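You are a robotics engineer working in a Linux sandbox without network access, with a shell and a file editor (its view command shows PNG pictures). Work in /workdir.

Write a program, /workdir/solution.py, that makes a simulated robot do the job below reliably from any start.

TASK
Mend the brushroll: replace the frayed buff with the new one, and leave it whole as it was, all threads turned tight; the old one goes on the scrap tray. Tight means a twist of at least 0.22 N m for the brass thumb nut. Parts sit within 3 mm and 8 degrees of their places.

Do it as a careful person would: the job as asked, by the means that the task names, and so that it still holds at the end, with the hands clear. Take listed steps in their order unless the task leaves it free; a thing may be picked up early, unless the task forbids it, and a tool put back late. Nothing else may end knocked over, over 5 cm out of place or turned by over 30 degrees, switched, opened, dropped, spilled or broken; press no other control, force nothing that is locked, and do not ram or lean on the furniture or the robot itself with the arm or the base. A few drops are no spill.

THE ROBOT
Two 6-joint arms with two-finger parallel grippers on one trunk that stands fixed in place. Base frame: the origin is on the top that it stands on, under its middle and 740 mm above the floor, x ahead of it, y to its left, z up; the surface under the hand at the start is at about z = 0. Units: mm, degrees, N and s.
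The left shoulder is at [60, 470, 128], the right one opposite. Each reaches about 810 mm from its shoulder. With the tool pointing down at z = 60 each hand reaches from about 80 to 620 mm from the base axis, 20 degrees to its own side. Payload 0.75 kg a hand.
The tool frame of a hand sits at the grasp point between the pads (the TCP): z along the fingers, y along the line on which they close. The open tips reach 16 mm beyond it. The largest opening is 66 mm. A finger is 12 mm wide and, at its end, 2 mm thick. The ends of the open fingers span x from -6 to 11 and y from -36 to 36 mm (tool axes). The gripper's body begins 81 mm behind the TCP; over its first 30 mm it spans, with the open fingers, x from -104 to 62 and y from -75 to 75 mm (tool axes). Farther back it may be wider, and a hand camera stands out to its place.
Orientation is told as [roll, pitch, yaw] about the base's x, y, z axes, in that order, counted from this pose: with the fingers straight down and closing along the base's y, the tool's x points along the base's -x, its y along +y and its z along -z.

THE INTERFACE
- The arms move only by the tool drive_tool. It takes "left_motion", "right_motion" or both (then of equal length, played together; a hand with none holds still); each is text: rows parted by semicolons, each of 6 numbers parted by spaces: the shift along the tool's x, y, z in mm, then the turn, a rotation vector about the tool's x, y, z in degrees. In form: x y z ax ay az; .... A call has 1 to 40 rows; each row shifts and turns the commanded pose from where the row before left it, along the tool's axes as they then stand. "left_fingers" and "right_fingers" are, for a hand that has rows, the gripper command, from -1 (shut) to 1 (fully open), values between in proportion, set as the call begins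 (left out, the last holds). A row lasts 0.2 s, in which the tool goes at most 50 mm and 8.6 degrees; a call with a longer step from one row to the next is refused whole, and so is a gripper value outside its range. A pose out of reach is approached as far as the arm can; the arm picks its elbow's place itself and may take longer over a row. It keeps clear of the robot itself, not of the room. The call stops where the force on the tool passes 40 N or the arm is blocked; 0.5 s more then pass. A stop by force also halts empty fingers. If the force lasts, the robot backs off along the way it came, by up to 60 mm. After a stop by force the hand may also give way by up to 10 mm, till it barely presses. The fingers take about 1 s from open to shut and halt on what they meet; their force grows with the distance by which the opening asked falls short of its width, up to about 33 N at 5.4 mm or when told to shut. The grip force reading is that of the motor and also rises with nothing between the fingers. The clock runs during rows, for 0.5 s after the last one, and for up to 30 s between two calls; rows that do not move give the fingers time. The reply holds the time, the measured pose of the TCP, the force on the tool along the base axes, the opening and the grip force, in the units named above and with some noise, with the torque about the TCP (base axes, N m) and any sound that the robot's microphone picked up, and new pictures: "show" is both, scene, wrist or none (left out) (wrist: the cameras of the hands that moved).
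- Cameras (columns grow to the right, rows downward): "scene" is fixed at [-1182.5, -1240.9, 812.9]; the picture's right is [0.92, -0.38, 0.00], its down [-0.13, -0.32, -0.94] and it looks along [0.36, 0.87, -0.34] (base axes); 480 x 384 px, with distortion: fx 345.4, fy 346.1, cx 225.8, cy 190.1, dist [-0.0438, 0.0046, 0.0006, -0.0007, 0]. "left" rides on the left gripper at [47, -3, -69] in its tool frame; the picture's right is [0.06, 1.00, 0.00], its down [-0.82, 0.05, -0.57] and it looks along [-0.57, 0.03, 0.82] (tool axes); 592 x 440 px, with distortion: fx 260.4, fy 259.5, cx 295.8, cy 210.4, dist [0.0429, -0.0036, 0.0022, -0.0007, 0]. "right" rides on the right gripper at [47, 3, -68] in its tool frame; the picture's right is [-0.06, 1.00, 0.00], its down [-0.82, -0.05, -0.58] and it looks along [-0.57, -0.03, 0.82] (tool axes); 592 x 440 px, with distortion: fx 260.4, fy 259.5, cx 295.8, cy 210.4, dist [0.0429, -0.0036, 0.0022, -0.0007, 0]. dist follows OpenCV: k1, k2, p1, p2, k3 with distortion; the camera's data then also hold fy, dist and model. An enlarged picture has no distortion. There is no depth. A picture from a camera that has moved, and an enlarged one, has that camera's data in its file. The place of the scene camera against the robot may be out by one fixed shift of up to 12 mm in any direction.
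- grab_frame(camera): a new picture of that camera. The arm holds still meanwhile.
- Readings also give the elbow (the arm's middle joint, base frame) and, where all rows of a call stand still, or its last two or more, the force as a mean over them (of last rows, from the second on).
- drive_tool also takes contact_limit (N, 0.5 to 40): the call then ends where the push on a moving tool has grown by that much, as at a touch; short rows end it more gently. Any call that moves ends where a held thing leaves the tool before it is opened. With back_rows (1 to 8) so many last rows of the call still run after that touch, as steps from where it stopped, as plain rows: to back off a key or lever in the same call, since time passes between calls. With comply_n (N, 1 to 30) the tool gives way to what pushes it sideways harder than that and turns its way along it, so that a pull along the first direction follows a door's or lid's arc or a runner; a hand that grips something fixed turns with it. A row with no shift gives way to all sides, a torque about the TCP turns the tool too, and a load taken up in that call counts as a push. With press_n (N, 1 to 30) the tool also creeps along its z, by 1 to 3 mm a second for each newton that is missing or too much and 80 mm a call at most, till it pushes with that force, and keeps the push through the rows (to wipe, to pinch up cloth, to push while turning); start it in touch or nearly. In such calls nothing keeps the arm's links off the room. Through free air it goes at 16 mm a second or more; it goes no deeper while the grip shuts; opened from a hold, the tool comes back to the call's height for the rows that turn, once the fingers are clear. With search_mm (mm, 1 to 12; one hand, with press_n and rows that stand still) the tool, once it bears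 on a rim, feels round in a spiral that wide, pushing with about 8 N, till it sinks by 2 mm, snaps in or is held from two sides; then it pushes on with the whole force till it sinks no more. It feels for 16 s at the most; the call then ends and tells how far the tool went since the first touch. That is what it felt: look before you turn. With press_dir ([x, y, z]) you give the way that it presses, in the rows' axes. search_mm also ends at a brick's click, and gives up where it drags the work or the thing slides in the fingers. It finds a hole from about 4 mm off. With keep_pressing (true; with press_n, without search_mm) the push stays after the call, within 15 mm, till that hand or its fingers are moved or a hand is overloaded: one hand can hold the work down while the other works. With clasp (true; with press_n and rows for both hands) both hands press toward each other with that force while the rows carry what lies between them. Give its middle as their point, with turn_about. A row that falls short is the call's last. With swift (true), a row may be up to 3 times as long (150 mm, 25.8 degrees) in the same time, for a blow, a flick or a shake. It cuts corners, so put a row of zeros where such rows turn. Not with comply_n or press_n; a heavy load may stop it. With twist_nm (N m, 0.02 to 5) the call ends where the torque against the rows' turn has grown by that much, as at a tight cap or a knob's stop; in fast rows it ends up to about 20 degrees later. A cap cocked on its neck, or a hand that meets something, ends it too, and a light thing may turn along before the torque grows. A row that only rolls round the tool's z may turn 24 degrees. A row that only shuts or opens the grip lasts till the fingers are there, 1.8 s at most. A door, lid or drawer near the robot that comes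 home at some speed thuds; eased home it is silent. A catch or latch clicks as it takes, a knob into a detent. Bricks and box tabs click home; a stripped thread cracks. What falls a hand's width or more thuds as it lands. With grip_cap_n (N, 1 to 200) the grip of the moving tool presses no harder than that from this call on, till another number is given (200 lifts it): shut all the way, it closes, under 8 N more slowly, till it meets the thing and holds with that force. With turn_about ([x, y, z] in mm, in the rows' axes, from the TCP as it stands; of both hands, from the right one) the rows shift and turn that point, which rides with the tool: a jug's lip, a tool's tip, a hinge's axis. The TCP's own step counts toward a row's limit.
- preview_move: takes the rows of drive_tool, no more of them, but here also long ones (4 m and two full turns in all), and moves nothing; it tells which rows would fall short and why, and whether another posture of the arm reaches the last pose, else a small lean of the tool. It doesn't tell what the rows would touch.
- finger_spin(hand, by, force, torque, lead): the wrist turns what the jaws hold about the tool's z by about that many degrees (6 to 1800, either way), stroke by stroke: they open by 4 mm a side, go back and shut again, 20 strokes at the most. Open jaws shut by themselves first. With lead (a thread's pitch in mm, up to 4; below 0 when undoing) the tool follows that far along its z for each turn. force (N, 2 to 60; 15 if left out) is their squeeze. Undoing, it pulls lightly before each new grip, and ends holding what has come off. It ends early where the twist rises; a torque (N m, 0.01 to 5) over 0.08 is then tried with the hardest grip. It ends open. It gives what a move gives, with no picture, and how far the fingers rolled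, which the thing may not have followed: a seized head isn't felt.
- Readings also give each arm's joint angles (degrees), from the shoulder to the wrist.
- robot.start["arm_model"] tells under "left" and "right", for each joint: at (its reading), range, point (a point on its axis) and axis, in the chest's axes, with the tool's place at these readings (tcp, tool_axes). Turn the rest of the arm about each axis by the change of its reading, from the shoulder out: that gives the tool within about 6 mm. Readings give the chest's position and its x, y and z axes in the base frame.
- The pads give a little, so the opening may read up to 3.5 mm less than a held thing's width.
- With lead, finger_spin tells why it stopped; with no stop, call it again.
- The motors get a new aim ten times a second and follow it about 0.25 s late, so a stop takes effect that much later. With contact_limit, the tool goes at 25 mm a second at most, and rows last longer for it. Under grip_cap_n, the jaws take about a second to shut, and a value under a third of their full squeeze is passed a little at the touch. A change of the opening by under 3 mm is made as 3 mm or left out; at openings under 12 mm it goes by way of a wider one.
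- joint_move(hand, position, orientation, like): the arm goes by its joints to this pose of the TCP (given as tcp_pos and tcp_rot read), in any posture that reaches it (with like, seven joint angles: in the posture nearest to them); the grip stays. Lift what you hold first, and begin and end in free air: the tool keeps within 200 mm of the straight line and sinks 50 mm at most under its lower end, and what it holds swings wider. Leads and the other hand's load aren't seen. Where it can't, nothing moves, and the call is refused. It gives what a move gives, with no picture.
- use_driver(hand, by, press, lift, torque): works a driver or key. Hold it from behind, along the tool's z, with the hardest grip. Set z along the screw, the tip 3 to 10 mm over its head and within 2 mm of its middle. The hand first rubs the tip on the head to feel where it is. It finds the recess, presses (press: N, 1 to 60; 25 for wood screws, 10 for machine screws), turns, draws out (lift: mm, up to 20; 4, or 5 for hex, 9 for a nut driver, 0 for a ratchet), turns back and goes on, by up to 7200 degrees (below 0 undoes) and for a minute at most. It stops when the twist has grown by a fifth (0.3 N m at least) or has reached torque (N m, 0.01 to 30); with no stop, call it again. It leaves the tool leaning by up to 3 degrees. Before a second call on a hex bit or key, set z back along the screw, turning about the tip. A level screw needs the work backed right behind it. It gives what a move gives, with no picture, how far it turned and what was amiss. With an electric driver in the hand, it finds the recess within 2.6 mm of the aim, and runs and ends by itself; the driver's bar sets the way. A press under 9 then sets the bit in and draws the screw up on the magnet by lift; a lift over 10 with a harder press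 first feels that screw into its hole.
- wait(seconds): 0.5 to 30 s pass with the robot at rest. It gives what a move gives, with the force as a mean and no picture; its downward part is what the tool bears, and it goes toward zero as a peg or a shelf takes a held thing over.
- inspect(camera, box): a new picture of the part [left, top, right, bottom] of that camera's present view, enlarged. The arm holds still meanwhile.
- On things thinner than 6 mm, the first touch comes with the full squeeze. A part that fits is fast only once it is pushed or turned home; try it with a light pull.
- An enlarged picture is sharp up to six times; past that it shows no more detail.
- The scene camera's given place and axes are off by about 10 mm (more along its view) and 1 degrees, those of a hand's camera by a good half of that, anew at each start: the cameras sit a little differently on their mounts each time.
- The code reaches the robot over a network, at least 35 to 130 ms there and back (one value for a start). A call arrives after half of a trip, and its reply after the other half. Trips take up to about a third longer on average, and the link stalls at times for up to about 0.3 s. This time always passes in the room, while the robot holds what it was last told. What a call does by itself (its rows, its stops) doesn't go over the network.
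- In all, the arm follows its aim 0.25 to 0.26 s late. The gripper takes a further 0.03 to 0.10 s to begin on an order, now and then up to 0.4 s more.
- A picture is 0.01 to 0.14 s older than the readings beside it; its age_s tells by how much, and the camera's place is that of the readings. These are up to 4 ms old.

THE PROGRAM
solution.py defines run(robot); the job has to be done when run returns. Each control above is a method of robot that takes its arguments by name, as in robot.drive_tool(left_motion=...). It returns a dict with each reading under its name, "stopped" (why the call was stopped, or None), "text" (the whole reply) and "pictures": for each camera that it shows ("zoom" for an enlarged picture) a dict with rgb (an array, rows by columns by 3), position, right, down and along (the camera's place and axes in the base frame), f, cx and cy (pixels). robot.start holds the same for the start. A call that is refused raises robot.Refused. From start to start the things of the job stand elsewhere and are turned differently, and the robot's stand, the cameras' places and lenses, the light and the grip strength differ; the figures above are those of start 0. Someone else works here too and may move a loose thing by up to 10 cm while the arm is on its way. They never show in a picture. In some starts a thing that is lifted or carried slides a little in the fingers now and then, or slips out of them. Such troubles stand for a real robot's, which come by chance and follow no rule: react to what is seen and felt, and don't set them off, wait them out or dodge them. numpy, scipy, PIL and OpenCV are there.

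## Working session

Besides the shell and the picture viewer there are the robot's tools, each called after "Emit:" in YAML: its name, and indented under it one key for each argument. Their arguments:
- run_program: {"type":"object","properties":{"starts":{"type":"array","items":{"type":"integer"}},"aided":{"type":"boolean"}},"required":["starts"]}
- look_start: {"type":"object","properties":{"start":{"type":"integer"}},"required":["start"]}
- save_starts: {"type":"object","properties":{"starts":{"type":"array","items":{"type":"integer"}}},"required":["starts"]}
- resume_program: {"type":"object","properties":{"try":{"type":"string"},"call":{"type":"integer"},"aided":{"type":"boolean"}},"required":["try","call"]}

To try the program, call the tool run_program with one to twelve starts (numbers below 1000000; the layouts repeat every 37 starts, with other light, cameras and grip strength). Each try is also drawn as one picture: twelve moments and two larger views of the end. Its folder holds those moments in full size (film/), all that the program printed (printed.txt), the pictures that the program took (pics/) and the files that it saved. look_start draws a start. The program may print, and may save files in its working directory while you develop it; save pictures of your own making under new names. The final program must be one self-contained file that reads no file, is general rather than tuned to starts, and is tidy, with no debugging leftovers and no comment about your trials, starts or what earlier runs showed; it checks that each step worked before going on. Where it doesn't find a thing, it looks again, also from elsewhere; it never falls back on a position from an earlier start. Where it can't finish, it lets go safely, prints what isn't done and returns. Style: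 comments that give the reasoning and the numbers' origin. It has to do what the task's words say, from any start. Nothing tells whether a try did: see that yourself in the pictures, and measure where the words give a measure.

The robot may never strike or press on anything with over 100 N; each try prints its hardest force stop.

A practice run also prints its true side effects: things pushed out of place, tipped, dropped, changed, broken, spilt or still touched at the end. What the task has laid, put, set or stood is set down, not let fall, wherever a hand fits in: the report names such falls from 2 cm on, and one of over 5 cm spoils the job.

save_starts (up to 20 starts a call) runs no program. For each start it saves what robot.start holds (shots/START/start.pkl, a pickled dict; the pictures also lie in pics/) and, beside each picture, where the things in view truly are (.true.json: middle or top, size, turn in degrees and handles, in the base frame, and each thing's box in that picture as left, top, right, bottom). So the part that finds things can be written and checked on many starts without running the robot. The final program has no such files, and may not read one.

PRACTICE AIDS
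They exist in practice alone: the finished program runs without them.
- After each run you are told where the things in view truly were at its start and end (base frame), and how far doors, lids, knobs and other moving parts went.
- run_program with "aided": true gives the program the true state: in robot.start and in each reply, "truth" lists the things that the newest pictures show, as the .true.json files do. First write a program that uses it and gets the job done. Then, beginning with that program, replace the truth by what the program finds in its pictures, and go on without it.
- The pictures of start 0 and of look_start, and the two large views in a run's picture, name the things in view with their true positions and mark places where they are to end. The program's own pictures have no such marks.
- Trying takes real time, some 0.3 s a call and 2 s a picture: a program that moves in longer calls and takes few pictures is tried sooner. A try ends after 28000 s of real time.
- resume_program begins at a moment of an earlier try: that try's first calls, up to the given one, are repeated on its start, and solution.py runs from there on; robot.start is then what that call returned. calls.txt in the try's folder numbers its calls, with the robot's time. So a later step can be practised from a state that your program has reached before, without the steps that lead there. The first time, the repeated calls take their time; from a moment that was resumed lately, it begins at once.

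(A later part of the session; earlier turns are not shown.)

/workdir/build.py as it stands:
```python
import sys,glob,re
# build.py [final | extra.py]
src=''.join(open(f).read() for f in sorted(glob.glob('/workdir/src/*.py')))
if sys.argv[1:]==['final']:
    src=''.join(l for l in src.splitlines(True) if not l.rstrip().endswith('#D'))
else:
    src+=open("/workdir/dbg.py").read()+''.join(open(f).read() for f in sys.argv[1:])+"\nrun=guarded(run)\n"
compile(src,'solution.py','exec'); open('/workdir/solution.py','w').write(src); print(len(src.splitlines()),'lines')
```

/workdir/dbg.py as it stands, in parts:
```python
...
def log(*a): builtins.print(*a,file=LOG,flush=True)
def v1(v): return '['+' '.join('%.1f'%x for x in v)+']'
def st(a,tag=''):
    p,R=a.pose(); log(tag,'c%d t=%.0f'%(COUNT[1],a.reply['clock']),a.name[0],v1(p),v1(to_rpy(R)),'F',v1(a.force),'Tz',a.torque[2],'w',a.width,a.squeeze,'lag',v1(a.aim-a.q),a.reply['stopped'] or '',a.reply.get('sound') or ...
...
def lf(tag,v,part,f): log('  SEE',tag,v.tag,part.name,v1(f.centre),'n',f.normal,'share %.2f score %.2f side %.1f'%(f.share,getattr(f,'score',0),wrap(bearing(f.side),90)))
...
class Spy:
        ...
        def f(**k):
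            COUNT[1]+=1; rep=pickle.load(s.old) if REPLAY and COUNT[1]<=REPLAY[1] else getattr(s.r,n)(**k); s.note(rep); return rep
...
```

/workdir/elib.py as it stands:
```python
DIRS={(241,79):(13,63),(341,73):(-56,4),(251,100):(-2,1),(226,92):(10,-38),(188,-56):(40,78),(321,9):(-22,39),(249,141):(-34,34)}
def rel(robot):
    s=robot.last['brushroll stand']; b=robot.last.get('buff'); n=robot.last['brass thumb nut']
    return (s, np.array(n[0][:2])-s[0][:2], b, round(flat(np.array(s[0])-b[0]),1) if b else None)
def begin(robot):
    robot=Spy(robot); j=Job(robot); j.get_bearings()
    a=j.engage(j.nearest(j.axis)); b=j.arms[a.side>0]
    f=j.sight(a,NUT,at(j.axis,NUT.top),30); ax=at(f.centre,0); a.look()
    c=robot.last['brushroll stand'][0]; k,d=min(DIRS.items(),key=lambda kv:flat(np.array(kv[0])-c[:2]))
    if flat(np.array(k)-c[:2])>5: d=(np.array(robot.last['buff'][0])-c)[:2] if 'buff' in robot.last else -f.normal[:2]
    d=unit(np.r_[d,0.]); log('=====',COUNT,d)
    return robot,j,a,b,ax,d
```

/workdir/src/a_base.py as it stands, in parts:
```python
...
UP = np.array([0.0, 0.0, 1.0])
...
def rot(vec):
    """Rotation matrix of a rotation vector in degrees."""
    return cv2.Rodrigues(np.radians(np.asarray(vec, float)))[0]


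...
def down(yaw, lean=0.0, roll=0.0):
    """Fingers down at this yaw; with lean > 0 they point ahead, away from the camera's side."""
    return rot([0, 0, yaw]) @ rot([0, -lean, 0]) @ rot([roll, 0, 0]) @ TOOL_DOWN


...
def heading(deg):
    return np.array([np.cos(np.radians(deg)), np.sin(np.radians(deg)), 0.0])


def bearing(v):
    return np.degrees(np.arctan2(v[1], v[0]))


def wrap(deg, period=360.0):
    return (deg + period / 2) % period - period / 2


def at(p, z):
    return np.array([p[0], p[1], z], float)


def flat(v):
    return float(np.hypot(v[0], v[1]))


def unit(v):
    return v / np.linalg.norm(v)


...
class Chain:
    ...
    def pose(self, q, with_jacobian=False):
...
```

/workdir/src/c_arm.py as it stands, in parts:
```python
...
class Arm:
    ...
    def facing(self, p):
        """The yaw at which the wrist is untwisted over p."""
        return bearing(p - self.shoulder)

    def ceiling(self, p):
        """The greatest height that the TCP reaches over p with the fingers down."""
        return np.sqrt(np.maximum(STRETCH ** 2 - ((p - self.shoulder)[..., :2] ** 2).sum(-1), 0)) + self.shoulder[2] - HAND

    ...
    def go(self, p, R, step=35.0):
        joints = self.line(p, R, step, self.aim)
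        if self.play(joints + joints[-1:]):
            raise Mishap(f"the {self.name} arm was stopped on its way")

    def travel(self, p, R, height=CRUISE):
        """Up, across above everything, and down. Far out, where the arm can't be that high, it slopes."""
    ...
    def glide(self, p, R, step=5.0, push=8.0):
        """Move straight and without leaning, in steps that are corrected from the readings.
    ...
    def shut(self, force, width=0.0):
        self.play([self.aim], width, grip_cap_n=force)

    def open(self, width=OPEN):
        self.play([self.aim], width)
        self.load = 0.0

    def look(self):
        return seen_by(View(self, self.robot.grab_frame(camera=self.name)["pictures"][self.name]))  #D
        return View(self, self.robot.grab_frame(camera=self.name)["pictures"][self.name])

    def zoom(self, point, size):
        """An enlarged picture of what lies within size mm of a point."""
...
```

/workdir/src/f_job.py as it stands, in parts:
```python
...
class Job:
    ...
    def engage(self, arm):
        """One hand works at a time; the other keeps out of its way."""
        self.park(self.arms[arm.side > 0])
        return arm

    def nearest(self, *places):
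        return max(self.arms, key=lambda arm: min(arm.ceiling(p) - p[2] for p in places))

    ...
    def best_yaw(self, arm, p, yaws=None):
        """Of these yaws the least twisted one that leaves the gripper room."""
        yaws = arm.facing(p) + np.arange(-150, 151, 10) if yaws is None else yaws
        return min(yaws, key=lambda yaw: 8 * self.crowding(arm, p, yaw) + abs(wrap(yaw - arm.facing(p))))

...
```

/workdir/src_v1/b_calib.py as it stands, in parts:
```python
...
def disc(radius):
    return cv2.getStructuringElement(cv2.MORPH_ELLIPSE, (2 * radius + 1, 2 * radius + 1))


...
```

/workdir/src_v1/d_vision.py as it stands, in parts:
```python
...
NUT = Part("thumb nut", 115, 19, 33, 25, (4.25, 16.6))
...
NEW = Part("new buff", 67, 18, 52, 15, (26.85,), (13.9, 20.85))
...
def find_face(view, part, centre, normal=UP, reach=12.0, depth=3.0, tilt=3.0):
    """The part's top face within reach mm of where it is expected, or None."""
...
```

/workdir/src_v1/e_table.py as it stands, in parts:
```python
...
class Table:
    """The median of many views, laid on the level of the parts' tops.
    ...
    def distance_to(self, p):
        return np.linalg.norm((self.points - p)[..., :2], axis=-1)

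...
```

```bash
cd /workdir && cat > e20.py <<'E'
def run(robot):
    robot,j,a,b,ax,d=begin(robot)
    def rep(tag): a.look(); log('REL',tag,round(a.reply['clock']-t0),*rel(robot),v1(a.force),a.width)
    v=a.zoom(at(ax,140),40); f=find_face(v,NUT,at(ax,143),reach=25,depth=12,tilt=10); lf('== nut',v,NUT,f)
    ax=j.axis=at(f.centre-124*f.normal,0)
    views=[]; top=at(ax,min(250,a.ceiling(ax)-5))
    for t in (-120,0,120):
        a.travel(top,down(a.facing(ax)+t)); views.append(a.look())
    T=Table(views); r=T.distance_to(ax); m=T.white&(r>70)&(r<100)
    m=cv2.morphologyEx(m.astype(np.uint8),cv2.MORPH_OPEN,disc(1))>0
    z=(T.points[m]-ax)[:,:2]; ang=np.degrees(np.arctan2(z[:,1],z[:,0])); A=np.arange(0,360,3); votes=(abs(wrap(ang[:,None]-A))<18).sum(0)
    out=heading(A[votes.argmax()]); log('== white',m.sum(),votes.max(),out,d)
    out=d
    a=j.engage(j.nearest(at(ax+170*out,20)))
    a.travel(at(ax+50*out,min(165,a.ceiling(ax+50*out)-3)),down(j.best_yaw(a,at(ax+60*out,165),bearing(out)+np.array([90,180,270]))))
    v=a.zoom(at(ax+72*out,20),55); f=find_face(v,NEW,at(ax+72*out,20),reach=28,depth=2); lf('== buff',v,NEW,f)
    out=unit(at(f.centre-ax,0)); dist=flat(f.centre-ax); log('== d',dist,rel(robot)[-1])
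    yaw=min((bearing(out),bearing(-out)),key=lambda y:abs(wrap(y-a.facing(ax))))
    R=rot(30*np.cross(UP,out))@down(yaw); P=at(ax+max(dist,78)*out,7)-R@[2.5,0,16]
    a.travel(P+15*out+40*UP,R); a.glide(P,R,8); st(a,'== down'); log('#####',COUNT); a.shut(20); t0=a.reply['clock']; rep('shut')
    for k in range(1,9):
        a.go(P+out*8*k,R,1.0); rep('pull')
        if flat(a.pose()[0]-P)>45: break
    a.open(); a.go(a.pose()[0]+30*UP+10*out,R); rep('open')
E
python build.py elib.py e20.py
```

```text
1086 lines
```

Emit:
run_program:
  starts: [0,2,9,20,27,35]
  aided: true

```text
start 0: the program ran to its end; ended at 134 s after 72 calls; force stops 1, the hardest at 40 N; side effects: none; picture: runs/032_start0/film.png
truly, at the start (base frame, mm): brushroll stand middle [241.0, 79.0, 65.0], turned -69.0 degrees; black bristle ring middle [241.0, 79.0, 40.0], turned -69.0 degrees; black bristle ring middle [241.0, 79.0, 58.0], turned -69.0 degrees; buff middle [254.0, 142.0, 11.0], turned -38.0 degrees; tan bristle ring middle [241.0, 79.0, 94.0], turned -69.0 degrees; clamping flange middle [241.0, 79.0, 109.0], turned -69.0 degrees; brass thumb nut middle [241.0, 79.0, 124.0], turned -69.0 degrees; frayed buff middle [241.0, 79.0, 76.0], turned -69.0 degrees; scrap tray middle [300.0, -162.0, 12.0], turned -137.0 degrees; forest cut-out middle [382.0, 408.0, 58.0], turned -93.0 degrees; brushroll leaflet middle [511.0, 105.0, 133.0], turned -97.0 degrees; fir cut-out middle [299.0, 442.0, 59.0], turned -93.0 degrees; moose cut-out middle [211.0, 394.0, 41.0], turned -93.0 degrees; flameless candle middle [406.0, 577.0, 23.0], turned -93.0 degrees; gift box leaflet middle [513.0, -345.0, 133.0], turned 87.0 degrees; forest scene leaflet middle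 [561.0, 599.0, 133.0], turned -93.0 degrees
truly, at the end (base frame, mm): brushroll stand middle [213.0, 10.0, 65.0], turned -69.0 degrees; black bristle ring middle [213.0, 10.0, 40.0], turned -69.0 degrees; black bristle ring middle [213.0, 10.0, 58.0], turned -69.0 degrees; buff middle [255.0, 129.0, 9.0], turned -49.0 degrees; tan bristle ring middle [213.0, 10.0, 94.0], turned -69.0 degrees; clamping flange middle [213.0, 10.0, 109.0], turned -69.0 degrees; brass thumb nut middle [213.0, 10.0, 124.0], turned -68.0 degrees; frayed buff middle [213.0, 10.0, 76.0], turned -69.0 degrees; scrap tray middle [300.0, -162.0, 12.0], turned -137.0 degrees; moose cut-out middle [211.0, 394.0, 41.0], turned -93.0 degrees; forest cut-out middle [382.0, 408.0, 58.0], turned -93.0 degrees; fir cut-out middle [299.0, 442.0, 59.0], turned -93.0 degrees; brushroll leaflet middle [511.0, 105.0, 133.0], turned -97.0 degrees; shortbread middle [309.0, -489.0, 10.0], turned -8.0 degrees; gift box leaflet middle [513.0, -345.0, 133.0], turned 87.0 degrees; slotted scene base middle [278.0, 614.0, 15.0], turned -93.0 degrees

start 2: the program ran to its end; ended at 133 s after 71 calls; force stops 0; side effects: none; picture: runs/032_start2/film.png
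truly, at the start (base frame, mm): brushroll stand middle [341.0, 73.0, 66.0], turned -39.0 degrees; black bristle ring middle [341.0, 73.0, 41.0], turned -39.0 degrees; black bristle ring middle [341.0, 73.0, 59.0], turned -39.0 degrees; buff middle [285.0, 77.0, 11.0], turned -62.0 degrees; tan bristle ring middle [342.0, 73.0, 95.0], turned -39.0 degrees; clamping flange middle [342.0, 73.0, 110.0], turned -39.0 degrees; brass thumb nut middle [342.0, 73.0, 125.0], turned -39.0 degrees; frayed buff middle [342.0, 73.0, 77.0], turned -39.0 degrees; scrap tray middle [320.0, -180.0, 12.0], turned 179.0 degrees; moose cut-out middle [222.0, 358.0, 41.0], turned -89.0 degrees; brushroll leaflet middle [570.0, 125.0, 133.0], turned -89.0 degrees; fir cut-out middle [306.0, 412.0, 59.0], turned -89.0 degrees; forest cut-out middle [391.0, 384.0, 58.0], turned -89.0 degrees
truly, at the end (base frame, mm): brushroll stand middle [381.0, 71.0, 73.0], turned -36.0 degrees; black bristle ring middle [378.0, 71.0, 48.0], turned -36.0 degrees; black bristle ring middle [380.0, 71.0, 66.0], turned -36.0 degrees; buff middle [287.0, 74.0, 11.0], turned -80.0 degrees; tan bristle ring middle [384.0, 71.0, 102.0], turned -36.0 degrees; clamping flange middle [386.0, 71.0, 116.0], turned -36.0 degrees; brass thumb nut middle [388.0, 71.0, 132.0], turned -36.0 degrees; frayed buff middle [382.0, 71.0, 84.0], turned -36.0 degrees; scrap tray middle [320.0, -180.0, 12.0], turned 179.0 degrees; moose cut-out middle [222.0, 358.0, 41.0], turned -89.0 degrees; shortbread middle [385.0, -516.0, 10.0], turned -4.0 degrees; fir cut-out middle [306.0, 412.0, 59.0], turned -89.0 degrees; forest cut-out middle [391.0, 384.0, 58.0], turned -89.0 degrees; brushroll leaflet middle [570.0, 125.0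, 133.0], turned -89.0 degrees; gift box leaflet middle [578.0, -357.0, 133.0], turned 91.0 degrees

start 9: the program ran to its end; ended at 137 s after 73 calls; force stops 0; side effects: none; picture: runs/032_start9/film.png
truly, at the start (base frame, mm): brushroll stand middle [215.0, 5.0, 66.0], turned -66.0 degrees; black bristle ring middle [215.0, 5.0, 41.0], turned -66.0 degrees; black bristle ring middle [215.0, 5.0, 59.0], turned -66.0 degrees; buff middle [221.0, 84.0, 11.0], turned -86.0 degrees; tan bristle ring middle [215.0, 4.0, 95.0], turned -66.0 degrees; clamping flange middle [215.0, 4.0, 110.0], turned -66.0 degrees; brass thumb nut middle [215.0, 4.0, 126.0], turned -66.0 degrees; frayed buff middle [215.0, 5.0, 77.0], turned -66.0 degrees; scrap tray middle [314.0, -220.0, 12.0], turned -49.0 degrees; brushroll leaflet middle [508.0, 136.0, 133.0], turned -90.0 degrees; gift box leaflet middle [577.0, -316.0, 133.0], turned 91.0 degrees; shortbread middle [382.0, -473.0, 10.0], turned -4.0 degrees; moose cut-out middle [231.0, 404.0, 41.0], turned -89.0 degrees; forest cut-out middle [401.0, 428.0, 58.0], turned -89.0 degrees; fir cut-out middle [316.0, 457.0, 59.0], turned -89.0 degrees
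truly, at the end (base frame, mm): brushroll stand middle [214.0, 10.0, 65.0], turned -64.0 degrees; black bristle ring middle [214.0, 10.0, 40.0], turned -64.0 degrees; black bristle ring middle [214.0, 10.0, 58.0], turned -64.0 degrees; buff middle [225.0, 130.0, 9.0], turned -81.0 degrees; tan bristle ring middle [214.0, 10.0, 94.0], turned -64.0 degrees; clamping flange middle [214.0, 10.0, 109.0], turned -64.0 degrees; brass thumb nut middle [214.0, 10.0, 124.0], turned -64.0 degrees; frayed buff middle [214.0, 10.0, 76.0], turned -64.0 degrees; scrap tray middle [314.0, -220.0, 12.0], turned -49.0 degrees; moose cut-out middle [231.0, 404.0, 41.0], turned -89.0 degrees; brushroll leaflet middle [508.0, 136.0, 133.0], turned -90.0 degrees; fir cut-out middle [316.0, 457.0, 59.0], turned -89.0 degrees; shortbread middle [382.0, -473.0, 10.0], turned -4.0 degrees; gift box leaflet middle [577.0, -316.0, 133.0], turned 91.0 degrees

start 20: the program ran to its end; ended at 134 s after 72 calls; force stops 0; side effects: none; picture: runs/032_start20/film.png
truly, at the start (base frame, mm): brushroll stand middle [194.0, -34.0, 65.0], turned -16.0 degrees; black bristle ring middle [194.0, -34.0, 40.0], turned -16.0 degrees; black bristle ring middle [194.0, -34.0, 58.0], turned -16.0 degrees; buff middle [202.0, 27.0, 10.0], turned -40.0 degrees; tan bristle ring middle [194.0, -34.0, 94.0], turned -16.0 degrees; frayed buff middle [194.0, -34.0, 76.0], turned -16.0 degrees; scrap tray middle [303.0, -287.0, 12.0], turned 128.0 degrees; fir cut-out middle [334.0, 408.0, 59.0], turned -92.0 degrees; forest cut-out middle [418.0, 375.0, 58.0], turned -92.0 degrees; flameless candle middle [437.0, 545.0, 23.0], turned -92.0 degrees; forest scene leaflet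 middle [592.0, 571.0, 133.0], turned -92.0 degrees; slotted scene base middle [308.0, 578.0, 15.0], turned -92.0 degrees; gift box leaflet middle [568.0, -374.0, 133.0], turned 88.0 degrees; shortbread middle [367.0, -524.0, 10.0], turned -6.0 degrees; brushroll leaflet middle [549.0, 108.0, 133.0], turned -86.0 degrees
truly, at the end (base frame, mm): brushroll stand middle [185.0, -91.0, 65.0], turned -17.0 degrees; black bristle ring middle [185.0, -91.0, 40.0], turned -17.0 degrees; black bristle ring middle [185.0, -91.0, 58.0], turned -17.0 degrees; buff middle [209.0, 8.0, 9.0], turned -46.0 degrees; tan bristle ring middle [185.0, -91.0, 94.0], turned -17.0 degrees; clamping flange middle [185.0, -91.0, 109.0], turned -17.0 degrees; brass thumb nut middle [185.0, -91.0, 124.0], turned -16.0 degrees; frayed buff middle [185.0, -91.0, 76.0], turned -17.0 degrees; scrap tray middle [303.0, -287.0, 12.0], turned 128.0 degrees; fir cut-out middle [334.0, 408.0, 59.0], turned -92.0 degrees; brushroll leaflet middle [549.0, 108.0, 133.0], turned -86.0 degrees; forest cut-out middle [418.0, 375.0, 58.0], turned -92.0 degrees; shortbread middle [367.0, -524.0, 10.0], turned -6.0 degrees; gift box leaflet middle [568.0, -374.0, 133.0], turned 88.0 degrees

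start 27: the program ran to its end; ended at 142 s after 76 calls; force stops 0; side effects: none; picture: runs/032_start27/film.png
truly, at the start (base frame, mm): brushroll stand middle [316.0, 57.0, 65.0], turned -35.0 degrees; black bristle ring middle [316.0, 57.0, 40.0], turned -35.0 degrees; black bristle ring middle [316.0, 57.0, 58.0], turned -35.0 degrees; buff middle [357.0, 116.0, 11.0], turned -57.0 degrees; tan bristle ring middle [316.0, 57.0, 94.0], turned -35.0 degrees; clamping flange middle [316.0, 57.0, 109.0], turned -35.0 degrees; brass thumb nut middle [316.0, 57.0, 124.0], turned -35.0 degrees; frayed buff middle [316.0, 57.0, 76.0], turned -35.0 degrees; scrap tray middle [274.0, -142.0, 12.0], turned 134.0 degrees; moose cut-out middle [247.0, 353.0, 41.0], turned -94.0 degrees; brushroll leaflet middle [576.0, 101.0, 133.0], turned -87.0 degrees; gift box leaflet middle [540.0, -389.0, 133.0], turned 86.0 degrees; fir cut-out middle [335.0, 400.0, 59.0], turned -94.0 degrees; forest cut-out middle [418.0, 365.0, 58.0], turned -94.0 degrees; green gift box right front ear middle [688.0, -168.0, 2.0], turned to -0.0 degrees (shut 90.0, open 0.0)
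truly, at the end (base frame, mm): brushroll stand middle [315.0, 52.0, 73.0], turned -33.0 degrees; black bristle ring middle [316.0, 55.0, 49.0], turned -33.0 degrees; black bristle ring middle [315.0, 53.0, 67.0], turned -33.0 degrees; buff middle [368.0, 140.0, 11.0], turned -44.0 degrees; tan bristle ring middle [313.0, 48.0, 102.0], turned -33.0 degrees; clamping flange middle [313.0, 46.0, 117.0], turned -33.0 degrees; brass thumb nut middle [312.0, 45.0, 132.0], turned -33.0 degrees; frayed buff middle [314.0, 51.0, 84.0], turned -33.0 degrees; scrap tray middle [274.0, -142.0, 12.0], turned 134.0 degrees; brushroll leaflet middle [576.0, 101.0, 133.0], turned -87.0 degrees; fir cut-out middle [335.0, 400.0, 59.0], turned -94.0 degrees; moose cut-out middle [247.0, 353.0, 41.0], turned -94.0 degrees; shortbread middle [335.0, -531.0, 10.0], turned -8.0 degrees; flameless candle middle [443.0, 534.0, 23.0], turned -94.0 degrees; gift box leaflet middle [540.0, -389.0, 133.0], turned 86.0 degrees; slotted scene base middle [315.0, 572.0, 15.0], turned -94.0 degrees
truly, parts that move: green gift box right front ear turns from 90 (shut) to 0 (open) degrees: -0 at the start, -0 to -0 on the way, -0 at the end

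start 35: the program ran to its end; ended at 135 s after 73 calls; force stops 0; side effects: none; picture: runs/032_start35/film.png
truly, at the start (base frame, mm): brushroll stand middle [188.0, -56.0, 74.0], turned -82.0 degrees; buff middle [228.0, 22.0, 10.0], turned -30.0 degrees; scrap tray middle [392.0, -379.0, 12.0], turned 121.0 degrees; fir cut-out middle [305.0, 343.0, 59.0], turned -86.0 degrees; slotted scene base middle [262.0, 511.0, 15.0], turned -86.0 degrees; flameless candle middle [394.0, 490.0, 23.0], turned -86.0 degrees; forest cut-out middle [392.0, 319.0, 58.0], turned -86.0 degrees; forest scene leaflet middle [545.0, 531.0, 133.0], turned -86.0 degrees; gift box leaflet middle [614.0, -412.0, 133.0], turned 94.0 degrees; shortbread middle [429.0, -580.0, 10.0], turned -1.0 degrees
truly, at the end (base frame, mm): brushroll stand middle [189.0, -36.0, 65.0], turned -76.0 degrees; black bristle ring middle [189.0, -36.0, 40.0], turned -76.0 degrees; black bristle ring middle [189.0, -36.0, 58.0], turned -76.0 degrees; buff middle [249.0, 68.0, 9.0], turned -29.0 degrees; tan bristle ring middle [189.0, -36.0, 94.0], turned -76.0 degrees; clamping flange middle [189.0, -36.0, 109.0], turned -76.0 degrees; brass thumb nut middle [189.0, -36.0, 124.0], turned -76.0 degrees; frayed buff middle [189.0, -36.0, 76.0], turned -76.0 degrees; scrap tray middle [392.0, -379.0, 12.0], turned 121.0 degrees; fir cut-out middle [305.0, 343.0, 59.0], turned -86.0 degrees; forest cut-out middle [392.0, 319.0, 58.0], turned -86.0 degrees; brushroll leaflet middle [579.0, 61.0, 133.0], turned -87.0 degrees; shortbread middle [429.0, -580.0, 10.0], turned -1.0 degrees; slotted scene base middle [262.0, 511.0, 15.0], turned -86.0 degrees; flameless candle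 middle [394.0, 490.0, 23.0], turned -86.0 degrees; gift box leaflet middle [614.0, -412.0, 133.0], turned 94.0 degrees
```

```bash
cd /workdir; ./rl 032 | sed 's/ 0[0-9]:..:..//; s/  */ /g; s/None None//; s/lag.*\]//' | cut -c1-130
```

```text
/workdir/runs/032_start0
===== [18 38] [0.2 0.98 0. ]
 SEE == nut v019 thumb nut [237.3 83.1 134.5] n [ 0.01 -0.01 1. ] share 0.91 score 0.85 side 29.5
== white 219 201 [0.21 0.98 0. ] [0.2 0.98 0. ]
 SEE == buff v023 new buff [249.4 144.9 20.3] n [-0.01 -0.03 1. ] share 0.61 score 0.56 side -36
== d 61.96260210618597 64.3
== down c55 t=114 l [253.9 166.9 22.4] [0.2 -30 -102.6] F [-0.2 0.5 2.2] Tz 0 w 65.9 0.2  
##### [23 55]
STOPPED c56 t=116 l [255.2 169.2 20.7] [-0.1 -29.8 -102.3] F [-0.6 -0.2 0.2] Tz -0.02 w 26.3 0.1  stopped in row 1 left hand: the 
 shut 0 [213 10 65] -69 0 [0. 0.] [255 129 9] -49 0 126.2 [-0.6 -0.2 0.2] 26.3
 pull 2 [213 10 65] -69 0 [0. 0.] [255 129 9] -49 0 126.2 [1.3 -3.1 -0.4] 26.3
 pull 5 [213 10 65] -69 0 [0. 0.] [255 129 9] -49 0 126.2 [1 -2.2 -0.7] 26.3
 pull 7 [213 10 65] -69 0 [0. 0.] [255 129 9] -49 0 126.2 [2.4 -3.2 -1.8] 26.3
 pull 10 [213 10 65] -69 0 [0. 0.] [255 129 9] -49 0 126.2 [1.5 -3.1 -1.6] 26.3
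 pull 12 [213 10 65] -69 0 [0. 0.] [255 129 9] -49 0 126.2 [3.2 -3.1 -1.1] 26.3
 pull 15 [213 10 65] -69 0 [0. 0.] [255 129 9] -49 0 126.2 [2.9 -2.4 -2.1] 26.3
 open 17 [213 10 65] -69 0 [0. 0.] [255 129 9] -49 0 126.2 [-0.2 -0.2 -2.2] 65.9
/workdir/runs/032_start2
===== [18 38] [-1. 0.07 0. ]
 SEE == nut v019 thumb nut [345.1 72.4 136.6] n [ 0.02 -0.03 1. ] share 0.90 score 0.84 side 29.5
== white 131 130 [-1. 0. 0.] [-1. 0.07 0. ]
 SEE == buff v023 new buff [289.7 76.4 24.6] n [ 0.07 -0.03 1. ] share 0.44 score 0.39 side 23.8
== d 52.53734267230809 56.1
== down c54 t=112 l [259.5 76.7 21] [-0 -30.1 -0.5] F [0.2 -0.2 1.7] Tz -0.03 w 65.9 0  
##### [23 54]
 shut 0 [382 71 73] -36 8 [8. 0.] [287 74 12] -80 8 95 [-3.8 0.1 3.2] 0
 pull 3 [382 71 74] -36 8 [8. 0.] [287 74 12] -80 7 95 [0 -1.7 0] 0
 pull 6 [381 71 73] -36 7 [9. 0.] [287 74 11] -80 6 94 [2.5 -3.8 -0.3] 0
 pull 8 [381 71 73] -36 7 [9. 0.] [287 74 11] -80 6 94 [2.4 -3.8 -2.6] 0
 pull 10 [381 71 73] -36 7 [9. 0.] [287 74 11] -80 6 94 [1.5 -2.7 -1.7] 0
 pull 13 [381 71 73] -36 7 [9. 0.] [287 74 11] -80 6 94 [0.8 -3.6 -2.7] 0
 pull 15 [381 71 73] -36 7 [9. 0.] [287 74 11] -80 6 94 [0.2 -4.6 -0.9] 0
 open 18 [381 71 73] -36 7 [7. 0.] [287 74 11] -80 6 94 [-0.6 0.1 -2.5] 65.9
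/workdir/runs/032_start20
===== [18 38] [0.13 0.99 0. ]
 SEE == nut v019 thumb nut [192 -34.7 134.9] n [0. 0.01 1. ] share 0.96 score 0.81 side -22.3
== white 309 217 [0.16 0.99 0. ] [0.13 0.99 0. ]
 SEE == buff v023 new buff [199.8 25.5 20.5] n [-0.01 -0.04 1. ] share 0.56 score 0.51 side -38.2
== d 62.31085631501122 61.5
== down c55 t=111 l [204.5 47.1 21.5] [0.3 -30 -97.7] F [-1 2.5 1.4] Tz 0.02 w 65.9 0.1  
##### [23 55]
 shut 0 [185 -91 65] -17 0 [0. 0.] [209 8 9] -46 0 101.9 [-0.6 2 1.4] 0
 pull 4 [185 -91 65] -17 0 [0. 0.] [209 8 9] -46 0 101.9 [0.3 -3.7 0.4] 0
 pull 6 [185 -91 65] -17 0 [0. 0.] [209 8 9] -46 0 101.9 [0.5 -5 1.4] 0
 pull 9 [185 -91 65] -17 0 [0. 0.] [209 8 9] -46 0 101.9 [0.6 -4.8 1] 0
 pull 12 [185 -91 65] -17 0 [0. 0.] [209 8 9] -46 0 101.9 [-0.1 -4.1 0.1] 0
 pull 14 [185 -91 65] -17 0 [0. 0.] [209 8 9] -46 0 101.9 [0.5 -4.2 0.3] 0
 pull 17 [185 -91 65] -17 0 [0. 0.] [209 8 9] -46 0 101.9 [0.8 -4.1 0.2] 0
 open 20 [185 -91 65] -17 0 [0. 0.] [209 8 9] -46 0 101.9 [0.7 -1.5 -2] 65.9
/workdir/runs/032_start27
===== [18 38] [0.57 0.82 0. ]
 SEE == nut v019 thumb nut [313.8 55.8 135.3] n [ 0.02 -0.02 1. ] share 0.91 score 0.87 side -27.8
== white 319 297 [0.63 0.78 0. ] [0.57 0.82 0. ]
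 SEE == buff v023 new buff [355.2 113.7 20.7] n [-0.02 -0.01 1. ] share 0.85 score 0.77 side 33
== d 71.14011182398127 71.8
== down c55 t=116 l [363.1 123 22.9] [0.2 -30.1 -128.6] F [1 0.3 1.1] Tz -0.02 w 65.9 0.1  
##### [23 55]
 shut 0 [312 46 73] -34 8 [-3. -7.] [361 125 9] -40 2 93 [-1.2 7.1 11.7] 52.5
 pull 3 [312 45 74] -34 8 [-3. -8.] [361 125 10] -40 1 93.8 [-2.7 0.9 -5.1] 43.5
 pull 6 [312 45 74] -34 8 [-3. -8.] [361 126 9] -40 1 94.7 [-3.1 -2.6 -6.5] 43.5
 pull 9 [312 46 74] -33 8 [-3. -8.] [361 127 9] -41 1 94.7 [-5.4 -3.8 -5.4] 43.5
 pull 12 [312 46 74] -33 8 [-3. -8.] [361 129 10] -42 1 96.4 [-7 -7.1 -7.5] 43.5
 pull 14 [312 47 74] -33 8 [-3. -8.] [362 130 10] -42 2 96.9 [-7.6 -7.5 -5.4] 43.5
 pull 17 [312 48 74] -32 8 [-3. -8.] [363 132 10] -43 2 98.3 [-9.6 -7.6 -4.5] 43.5
 pull 20 [314 50 73] -33 8 [-3. -7.] [365 136 10] -43 3 100 [-10.5 -8 -2.8] 43.5
 pull 22 [315 52 73] -33 8 [-3. -8.] [368 139 11] -44 4 101.9 [-11.4 -8.4 -3] 43.5
 open 24 [315 52 73] -33 8 [-3. -7.] [368 140 11] -44 3 102.7 [-0.6 0.8 -1.8] 65.9
/workdir/runs/032_start35
===== [18 37] [0.46 0.89 0. ]
 SEE == nut v019 thumb nut [177.5 -65 144.9] n [-0.06 0.03 1. ] share 0.76 score 0.86 side -17.6
== white 60 60 [0.5 0.87 0. ] [0.46 0.89 0. ]
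 SEE == buff v023 new buff [224 19.9 19.8] n [-0.01 -0.01 1. ] share 0.39 score 0.31 side -29.8
== d 96.23321517823351 87.7
== down c54 t=113 l [227.4 25.3 20.8] [-0.3 -30 -113.3] F [0 -1.5 1.7] Tz -0.02 w 66 0.1  
##### [23 54]
 shut 0 [188 -56 74] -82 8 [-4. -7.] [228 22 10] -30 3 87.7 [-0.8 0.1 3.2] 46.9
 pull 3 [188 -56 74] -82 8 [-4. -7.] [229 23 10] -30 3 89 [0.4 -7.3 1.7] 44.5
 pull 6 [187 -55 74] -81 8 [-4. -8.] [228 26 10] -30 2 90.8 [1 -13.7 0.1] 44.9
 pull 8 [186 -53 74] -79 8 [-3. -8.] [227 30 10] -31 2 92.6 [-0.3 -16.1 -0.3] 44.9
 pull 11 [185 -52 73] -78 8 [-3. -8.] [226 35 10] -31 2 96.2 [-2.3 -15.4 -0.2] 44.9
 pull 13 [184 -51 73] -77 8 [-2. -7.] [226 41 10] -31 3 101.1 [-2.2 -17.6 -0.4] 44.5
 pull 16 [184 -49 73] -76 7 [-2. -7.] [226 46 10] -31 3 103.9 [-2.6 -19.6 -0.7] 44.5
 pull 18 [189 -36 65] -76 0 [0. 0.] [249 68 9] -29 1 120.1 [0.1 -4.6 2.8] 43.9
 open 21 [189 -36 65] -76 0 [0. 0.] [249 68 9] -29 0 120.1 [0.1 -0.7 -2] 66
/workdir/runs/032_start9
===== [18 38] [0.08 1. 0. ]
 SEE == nut v019 thumb nut [212 7.1 135.8] n [ 0.01 -0.03 1. ] share 0.89 score 0.81 side 32.3
== white 373 338 [0.1 0.99 0. ] [0.08 1. 0. ]
 SEE == buff v023 new buff [218 87.2 20.9] n [-0.08 -0. 1. ] share 0.73 score 0.63 side 4.5
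== d 77.09853237974154 79.2
== down c54 t=113 l [218.5 93.5 21.3] [0.1 -30 -95] F [0 1 1.8] Tz -0.02 w 65.9 0  
##### [23 54]
 shut 0 [214 -10 74] -65 8 [-2. -8.] [220 79 9] -80 1 89.2 [-0.7 0.3 0.2] 47.2
 pull 3 [215 -10 74] -65 8 [-2. -9.] [220 80 11] -80 5 90.1 [3 -9.9 -4.9] 44
 pull 6 [214 -8 74] -65 8 [ 0. -8.] [219 84 13] -80 9 92.1 [2.4 -15.1 -6.5] 44.3
 pull 9 [214 -4 74] -64 8 [-1. -8.] [218 90 13] -81 9 94.1 [1.8 -16.5 -5.5] 44.3
 pull 11 [213 0 74] -64 8 [-1. -8.] [218 98 14] -81 12 98.1 [1.8 -14.9 -5.9] 44
 pull 14 [213 1 73] -64 7 [-1. -7.] [218 104 16] -80 15 103.1 [0 -15.1 -4.3] 44
 pull 17 [214 10 65] -64 0 [0. 0.] [224 121 14] -80 10 111.4 [1.5 -3.3 -2.1] 43.7
 pull 20 [214 10 65] -64 0 [0. 0.] [225 128 13] -80 10 118.5 [1.2 -4.4 -0.2] 43.7
 open 22 [214 10 65] -64 0 [0. 0.] [225 130 9] -81 0 120.5 [0.4 -0.4 -2.7] 65.9
```

```bash
cd /workdir && ls && wc -l src/*.py && cat build.py && cat src/a_base.py
```

```text
a1.py
a2.py
build.py
c_arm_old.py
dbg.py
devlib.py
dv.py
e.py
e1.py
e10.py
e11.py
e12.py
e13.py
e14.py
e15.py
e16.py
e17.py
e18.py
e19.py
e2.py
e20.py
e3.py
e4.py
e5.py
e6.py
e7.py
e8.py
e9.py
elib.py
g1.py
kin.py
lg
lib0.py
lib1.py
m.py
m1.png
m2.png
mont.py
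pics
rl
runs
rv.py
sfm.py
shots
show.py
solution.py
src
src_v1
start0
summ.py
t1.py
t2.py
t3.py
t4.py
t5.py
t6.py
t7.py
  164 src/a_base.py
  126 src/b_calib.py
  186 src/c_arm.py
  132 src/d_vision.py
   82 src/e_table.py
  319 src/f_job.py
 1009 total
import sys,glob,re
# build.py [final | extra.py]
src=''.join(open(f).read() for f in sorted(glob.glob('/workdir/src/*.py')))
if sys.argv[1:]==['final']:
    src=''.join(l for l in src.splitlines(True) if not l.rstrip().endswith('#D'))
else:
    src+=open("/workdir/dbg.py").read()+''.join(open(f).read() for f in sys.argv[1:])+"\nrun=guarded(run)\n"
compile(src,'solution.py','exec'); open('/workdir/solution.py','w').write(src); print(len(src.splitlines()),'lines')
import cv2
import numpy as np
from scipy.optimize import least_squares
from scipy.spatial.transform import Rotation

UP = np.array([0.0, 0.0, 1.0])
TOOL_DOWN = np.diag([-1.0, 1.0, -1.0])
MOVING = [0, 1, 3, 4, 5, 6]          # the third of the seven listed joints is fixed


class Trouble(Exception):
    """A step that could not be done."""


class Mishap(Trouble):
    """A step that failed but may be tried again after a fresh look."""


def rot(vec):
    """Rotation matrix of a rotation vector in degrees."""
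    return cv2.Rodrigues(np.radians(np.asarray(vec, float)))[0]


def rotvec(R):
    return Rotation.from_matrix(R).as_rotvec(degrees=True)


def from_rpy(rpy):
    return Rotation.from_euler("xyz", rpy, degrees=True).as_matrix() @ TOOL_DOWN


def to_rpy(R):
    return Rotation.from_matrix(R @ TOOL_DOWN).as_euler("xyz", degrees=True)


def down(yaw, lean=0.0, roll=0.0):
    """Fingers down at this yaw; with lean > 0 they point ahead, away from the camera's side."""
    return rot([0, 0, yaw]) @ rot([0, -lean, 0]) @ rot([roll, 0, 0]) @ TOOL_DOWN


def yaw_of(R):
    return np.degrees(np.arctan2(-R[0, 1], R[1, 1]))


def heading(deg):
    return np.array([np.cos(np.radians(deg)), np.sin(np.radians(deg)), 0.0])


def bearing(v):
    return np.degrees(np.arctan2(v[1], v[0]))


def wrap(deg, period=360.0):
    return (deg + period / 2) % period - period / 2


def at(p, z):
    return np.array([p[0], p[1], z], float)


def flat(v):
    return float(np.hypot(v[0], v[1]))


def unit(v):
    return v / np.linalg.norm(v)


def nearest_rotation(M):
    u, _, vt = np.linalg.svd(M)
    return u @ vt


class Chain:
    """Forward and inverse kinematics of one arm, from the model that the robot gives."""

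    def __init__(self, model, chest):
        self.zero = np.array(model["at"])[MOVING]
        self.axes = np.array([unit(np.array(model["axis"][j])) for j in MOVING])
        self.points = np.array(model["point"])[MOVING] + chest
        self.limits = np.array(model["range"])[MOVING]
        self.tcp = np.array(model["tcp"]) + chest
        self.tool = nearest_rotation(np.array(model["tool_axes"]).T)

    def pose(self, q, with_jacobian=False):
        R, t, axes, points = np.eye(3), np.zeros(3), [], []
        for axis, point, angle in zip(self.axes, self.points, q - self.zero):
            axes.append(R @ axis)
            points.append(R @ point + t)
            turn = rot(axis * angle)
            t, R = t + R @ (point - turn @ point), R @ turn
        p = R @ self.tcp + t
        if not with_jacobian:
            return p, R @ self.tool
        axes = np.array(axes)
        return p, R @ self.tool, np.vstack([np.radians(np.cross(axes, p - np.array(points))).T, axes.T])

    def angles(self, p, R, q):
        """Joint angles near q for the pose, and whether they reach it."""
        q = np.array(q, float)
        for _ in range(40):
            p0, R0, J = self.pose(q, True)
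            miss = np.r_[p - p0, rotvec(R @ R0.T)]
            if abs(miss).max() < 1e-3:
                return q, True
            step = np.linalg.solve(J.T @ J + 1e-4 * np.eye(6), J.T @ miss)
            q += step * min(1.0, 20 / abs(step).max())
        return q, False


class View:
    """A hand camera's picture; its place follows the arm's calibration."""

    def __init__(self, arm, picture):
        self.arm, self.rgb = arm, picture["rgb"]
        self.f = np.array([picture["f"], picture.get("fy") or picture["f"]])
        self.centre = np.array([picture["cx"], picture["cy"]])
        self.dist = np.zeros(5) if picture.get("dist") is None else np.array(picture["dist"], float)
        R = nearest_rotation(np.c_[picture["right"], picture["down"], picture["along"]]) @ arm.mount[1].T
        self.q = arm.chain.angles(picture["position"] - R @ arm.mount[0], R, arm.q)[0]
        self.width, self.load = arm.width, arm.load
        self.p, self.R = arm.camera_pose(self.q, arm.errors)

    def tool(self):
        return self.arm.pose(self.q)

    def project(self, points):
        """Pixels of points in the base frame; those far outside the view land at -99."""
        local = (np.asarray(points, float) - self.p) @ self.R
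        depth = np.maximum(local[..., 2], 1e-3)
        x, y = local[..., 0] / depth, local[..., 1] / depth
        r2 = x * x + y * y
        k1, k2, p1, p2, _ = self.dist
        radial = 1 + k1 * r2 + k2 * r2 * r2
        uv = np.stack([x * radial + 2 * p1 * x * y + p2 * (r2 + 2 * x * x),
                       y * radial + p1 * (r2 + 2 * y * y) + 2 * p2 * x * y], -1) * self.f + self.centre
        return np.where((r2 < 3)[..., None], uv, -99.0)

    def rays(self, uv):
        K = np.array([[self.f[0], 0, self.centre[0]], [0, self.f[1], self.centre[1]], [0, 0, 1]])
        xy = cv2.undistortPoints(np.asarray(uv, float).reshape(-1, 1, 2), K, self.dist).reshape(-1, 2)
        return np.c_[xy, np.ones(len(xy))] @ self.R.T

    def on_level(self, uv, z):
        d = self.rays(uv)
        return self.p + d * (z - self.p[2]) / d[:, 2:]

    def inside(self, uv, margin=2):
        h, w = self.rgb.shape[:2]
        return (uv[..., 0] > margin) & (uv[..., 0] < w - 1 - margin) & (uv[..., 1] > margin) & (uv[..., 1] < h - 1 - margin)

    def past_fingers(self, points):
        """Which points no finger hides: those short of the tips (tool x 11, z 16), and those between the jaws."""
        p, R = self.tool()
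        eye, sight = (self.p - p) @ R, (points - self.p) @ R
        short = sight[..., 0] * (18 - eye[2]) > sight[..., 2] * (max(11, self.load) + 2 - eye[0])
        between = abs(eye[1] + sight[..., 1] * (eye[0] + 18) / np.maximum(-sight[..., 0], 1e-6)) < self.width / 2 - 2
        return short if self.load else short | between

    def sample(self, points, image=None):
        """Colours at a 2-D array of points, and where these are in the picture."""
        uv = self.project(points).astype(np.float32)
        colours = cv2.remap(self.rgb if image is None else image, uv[..., 0], uv[..., 1], cv2.INTER_LINEAR)
        return colours, self.inside(uv)
```

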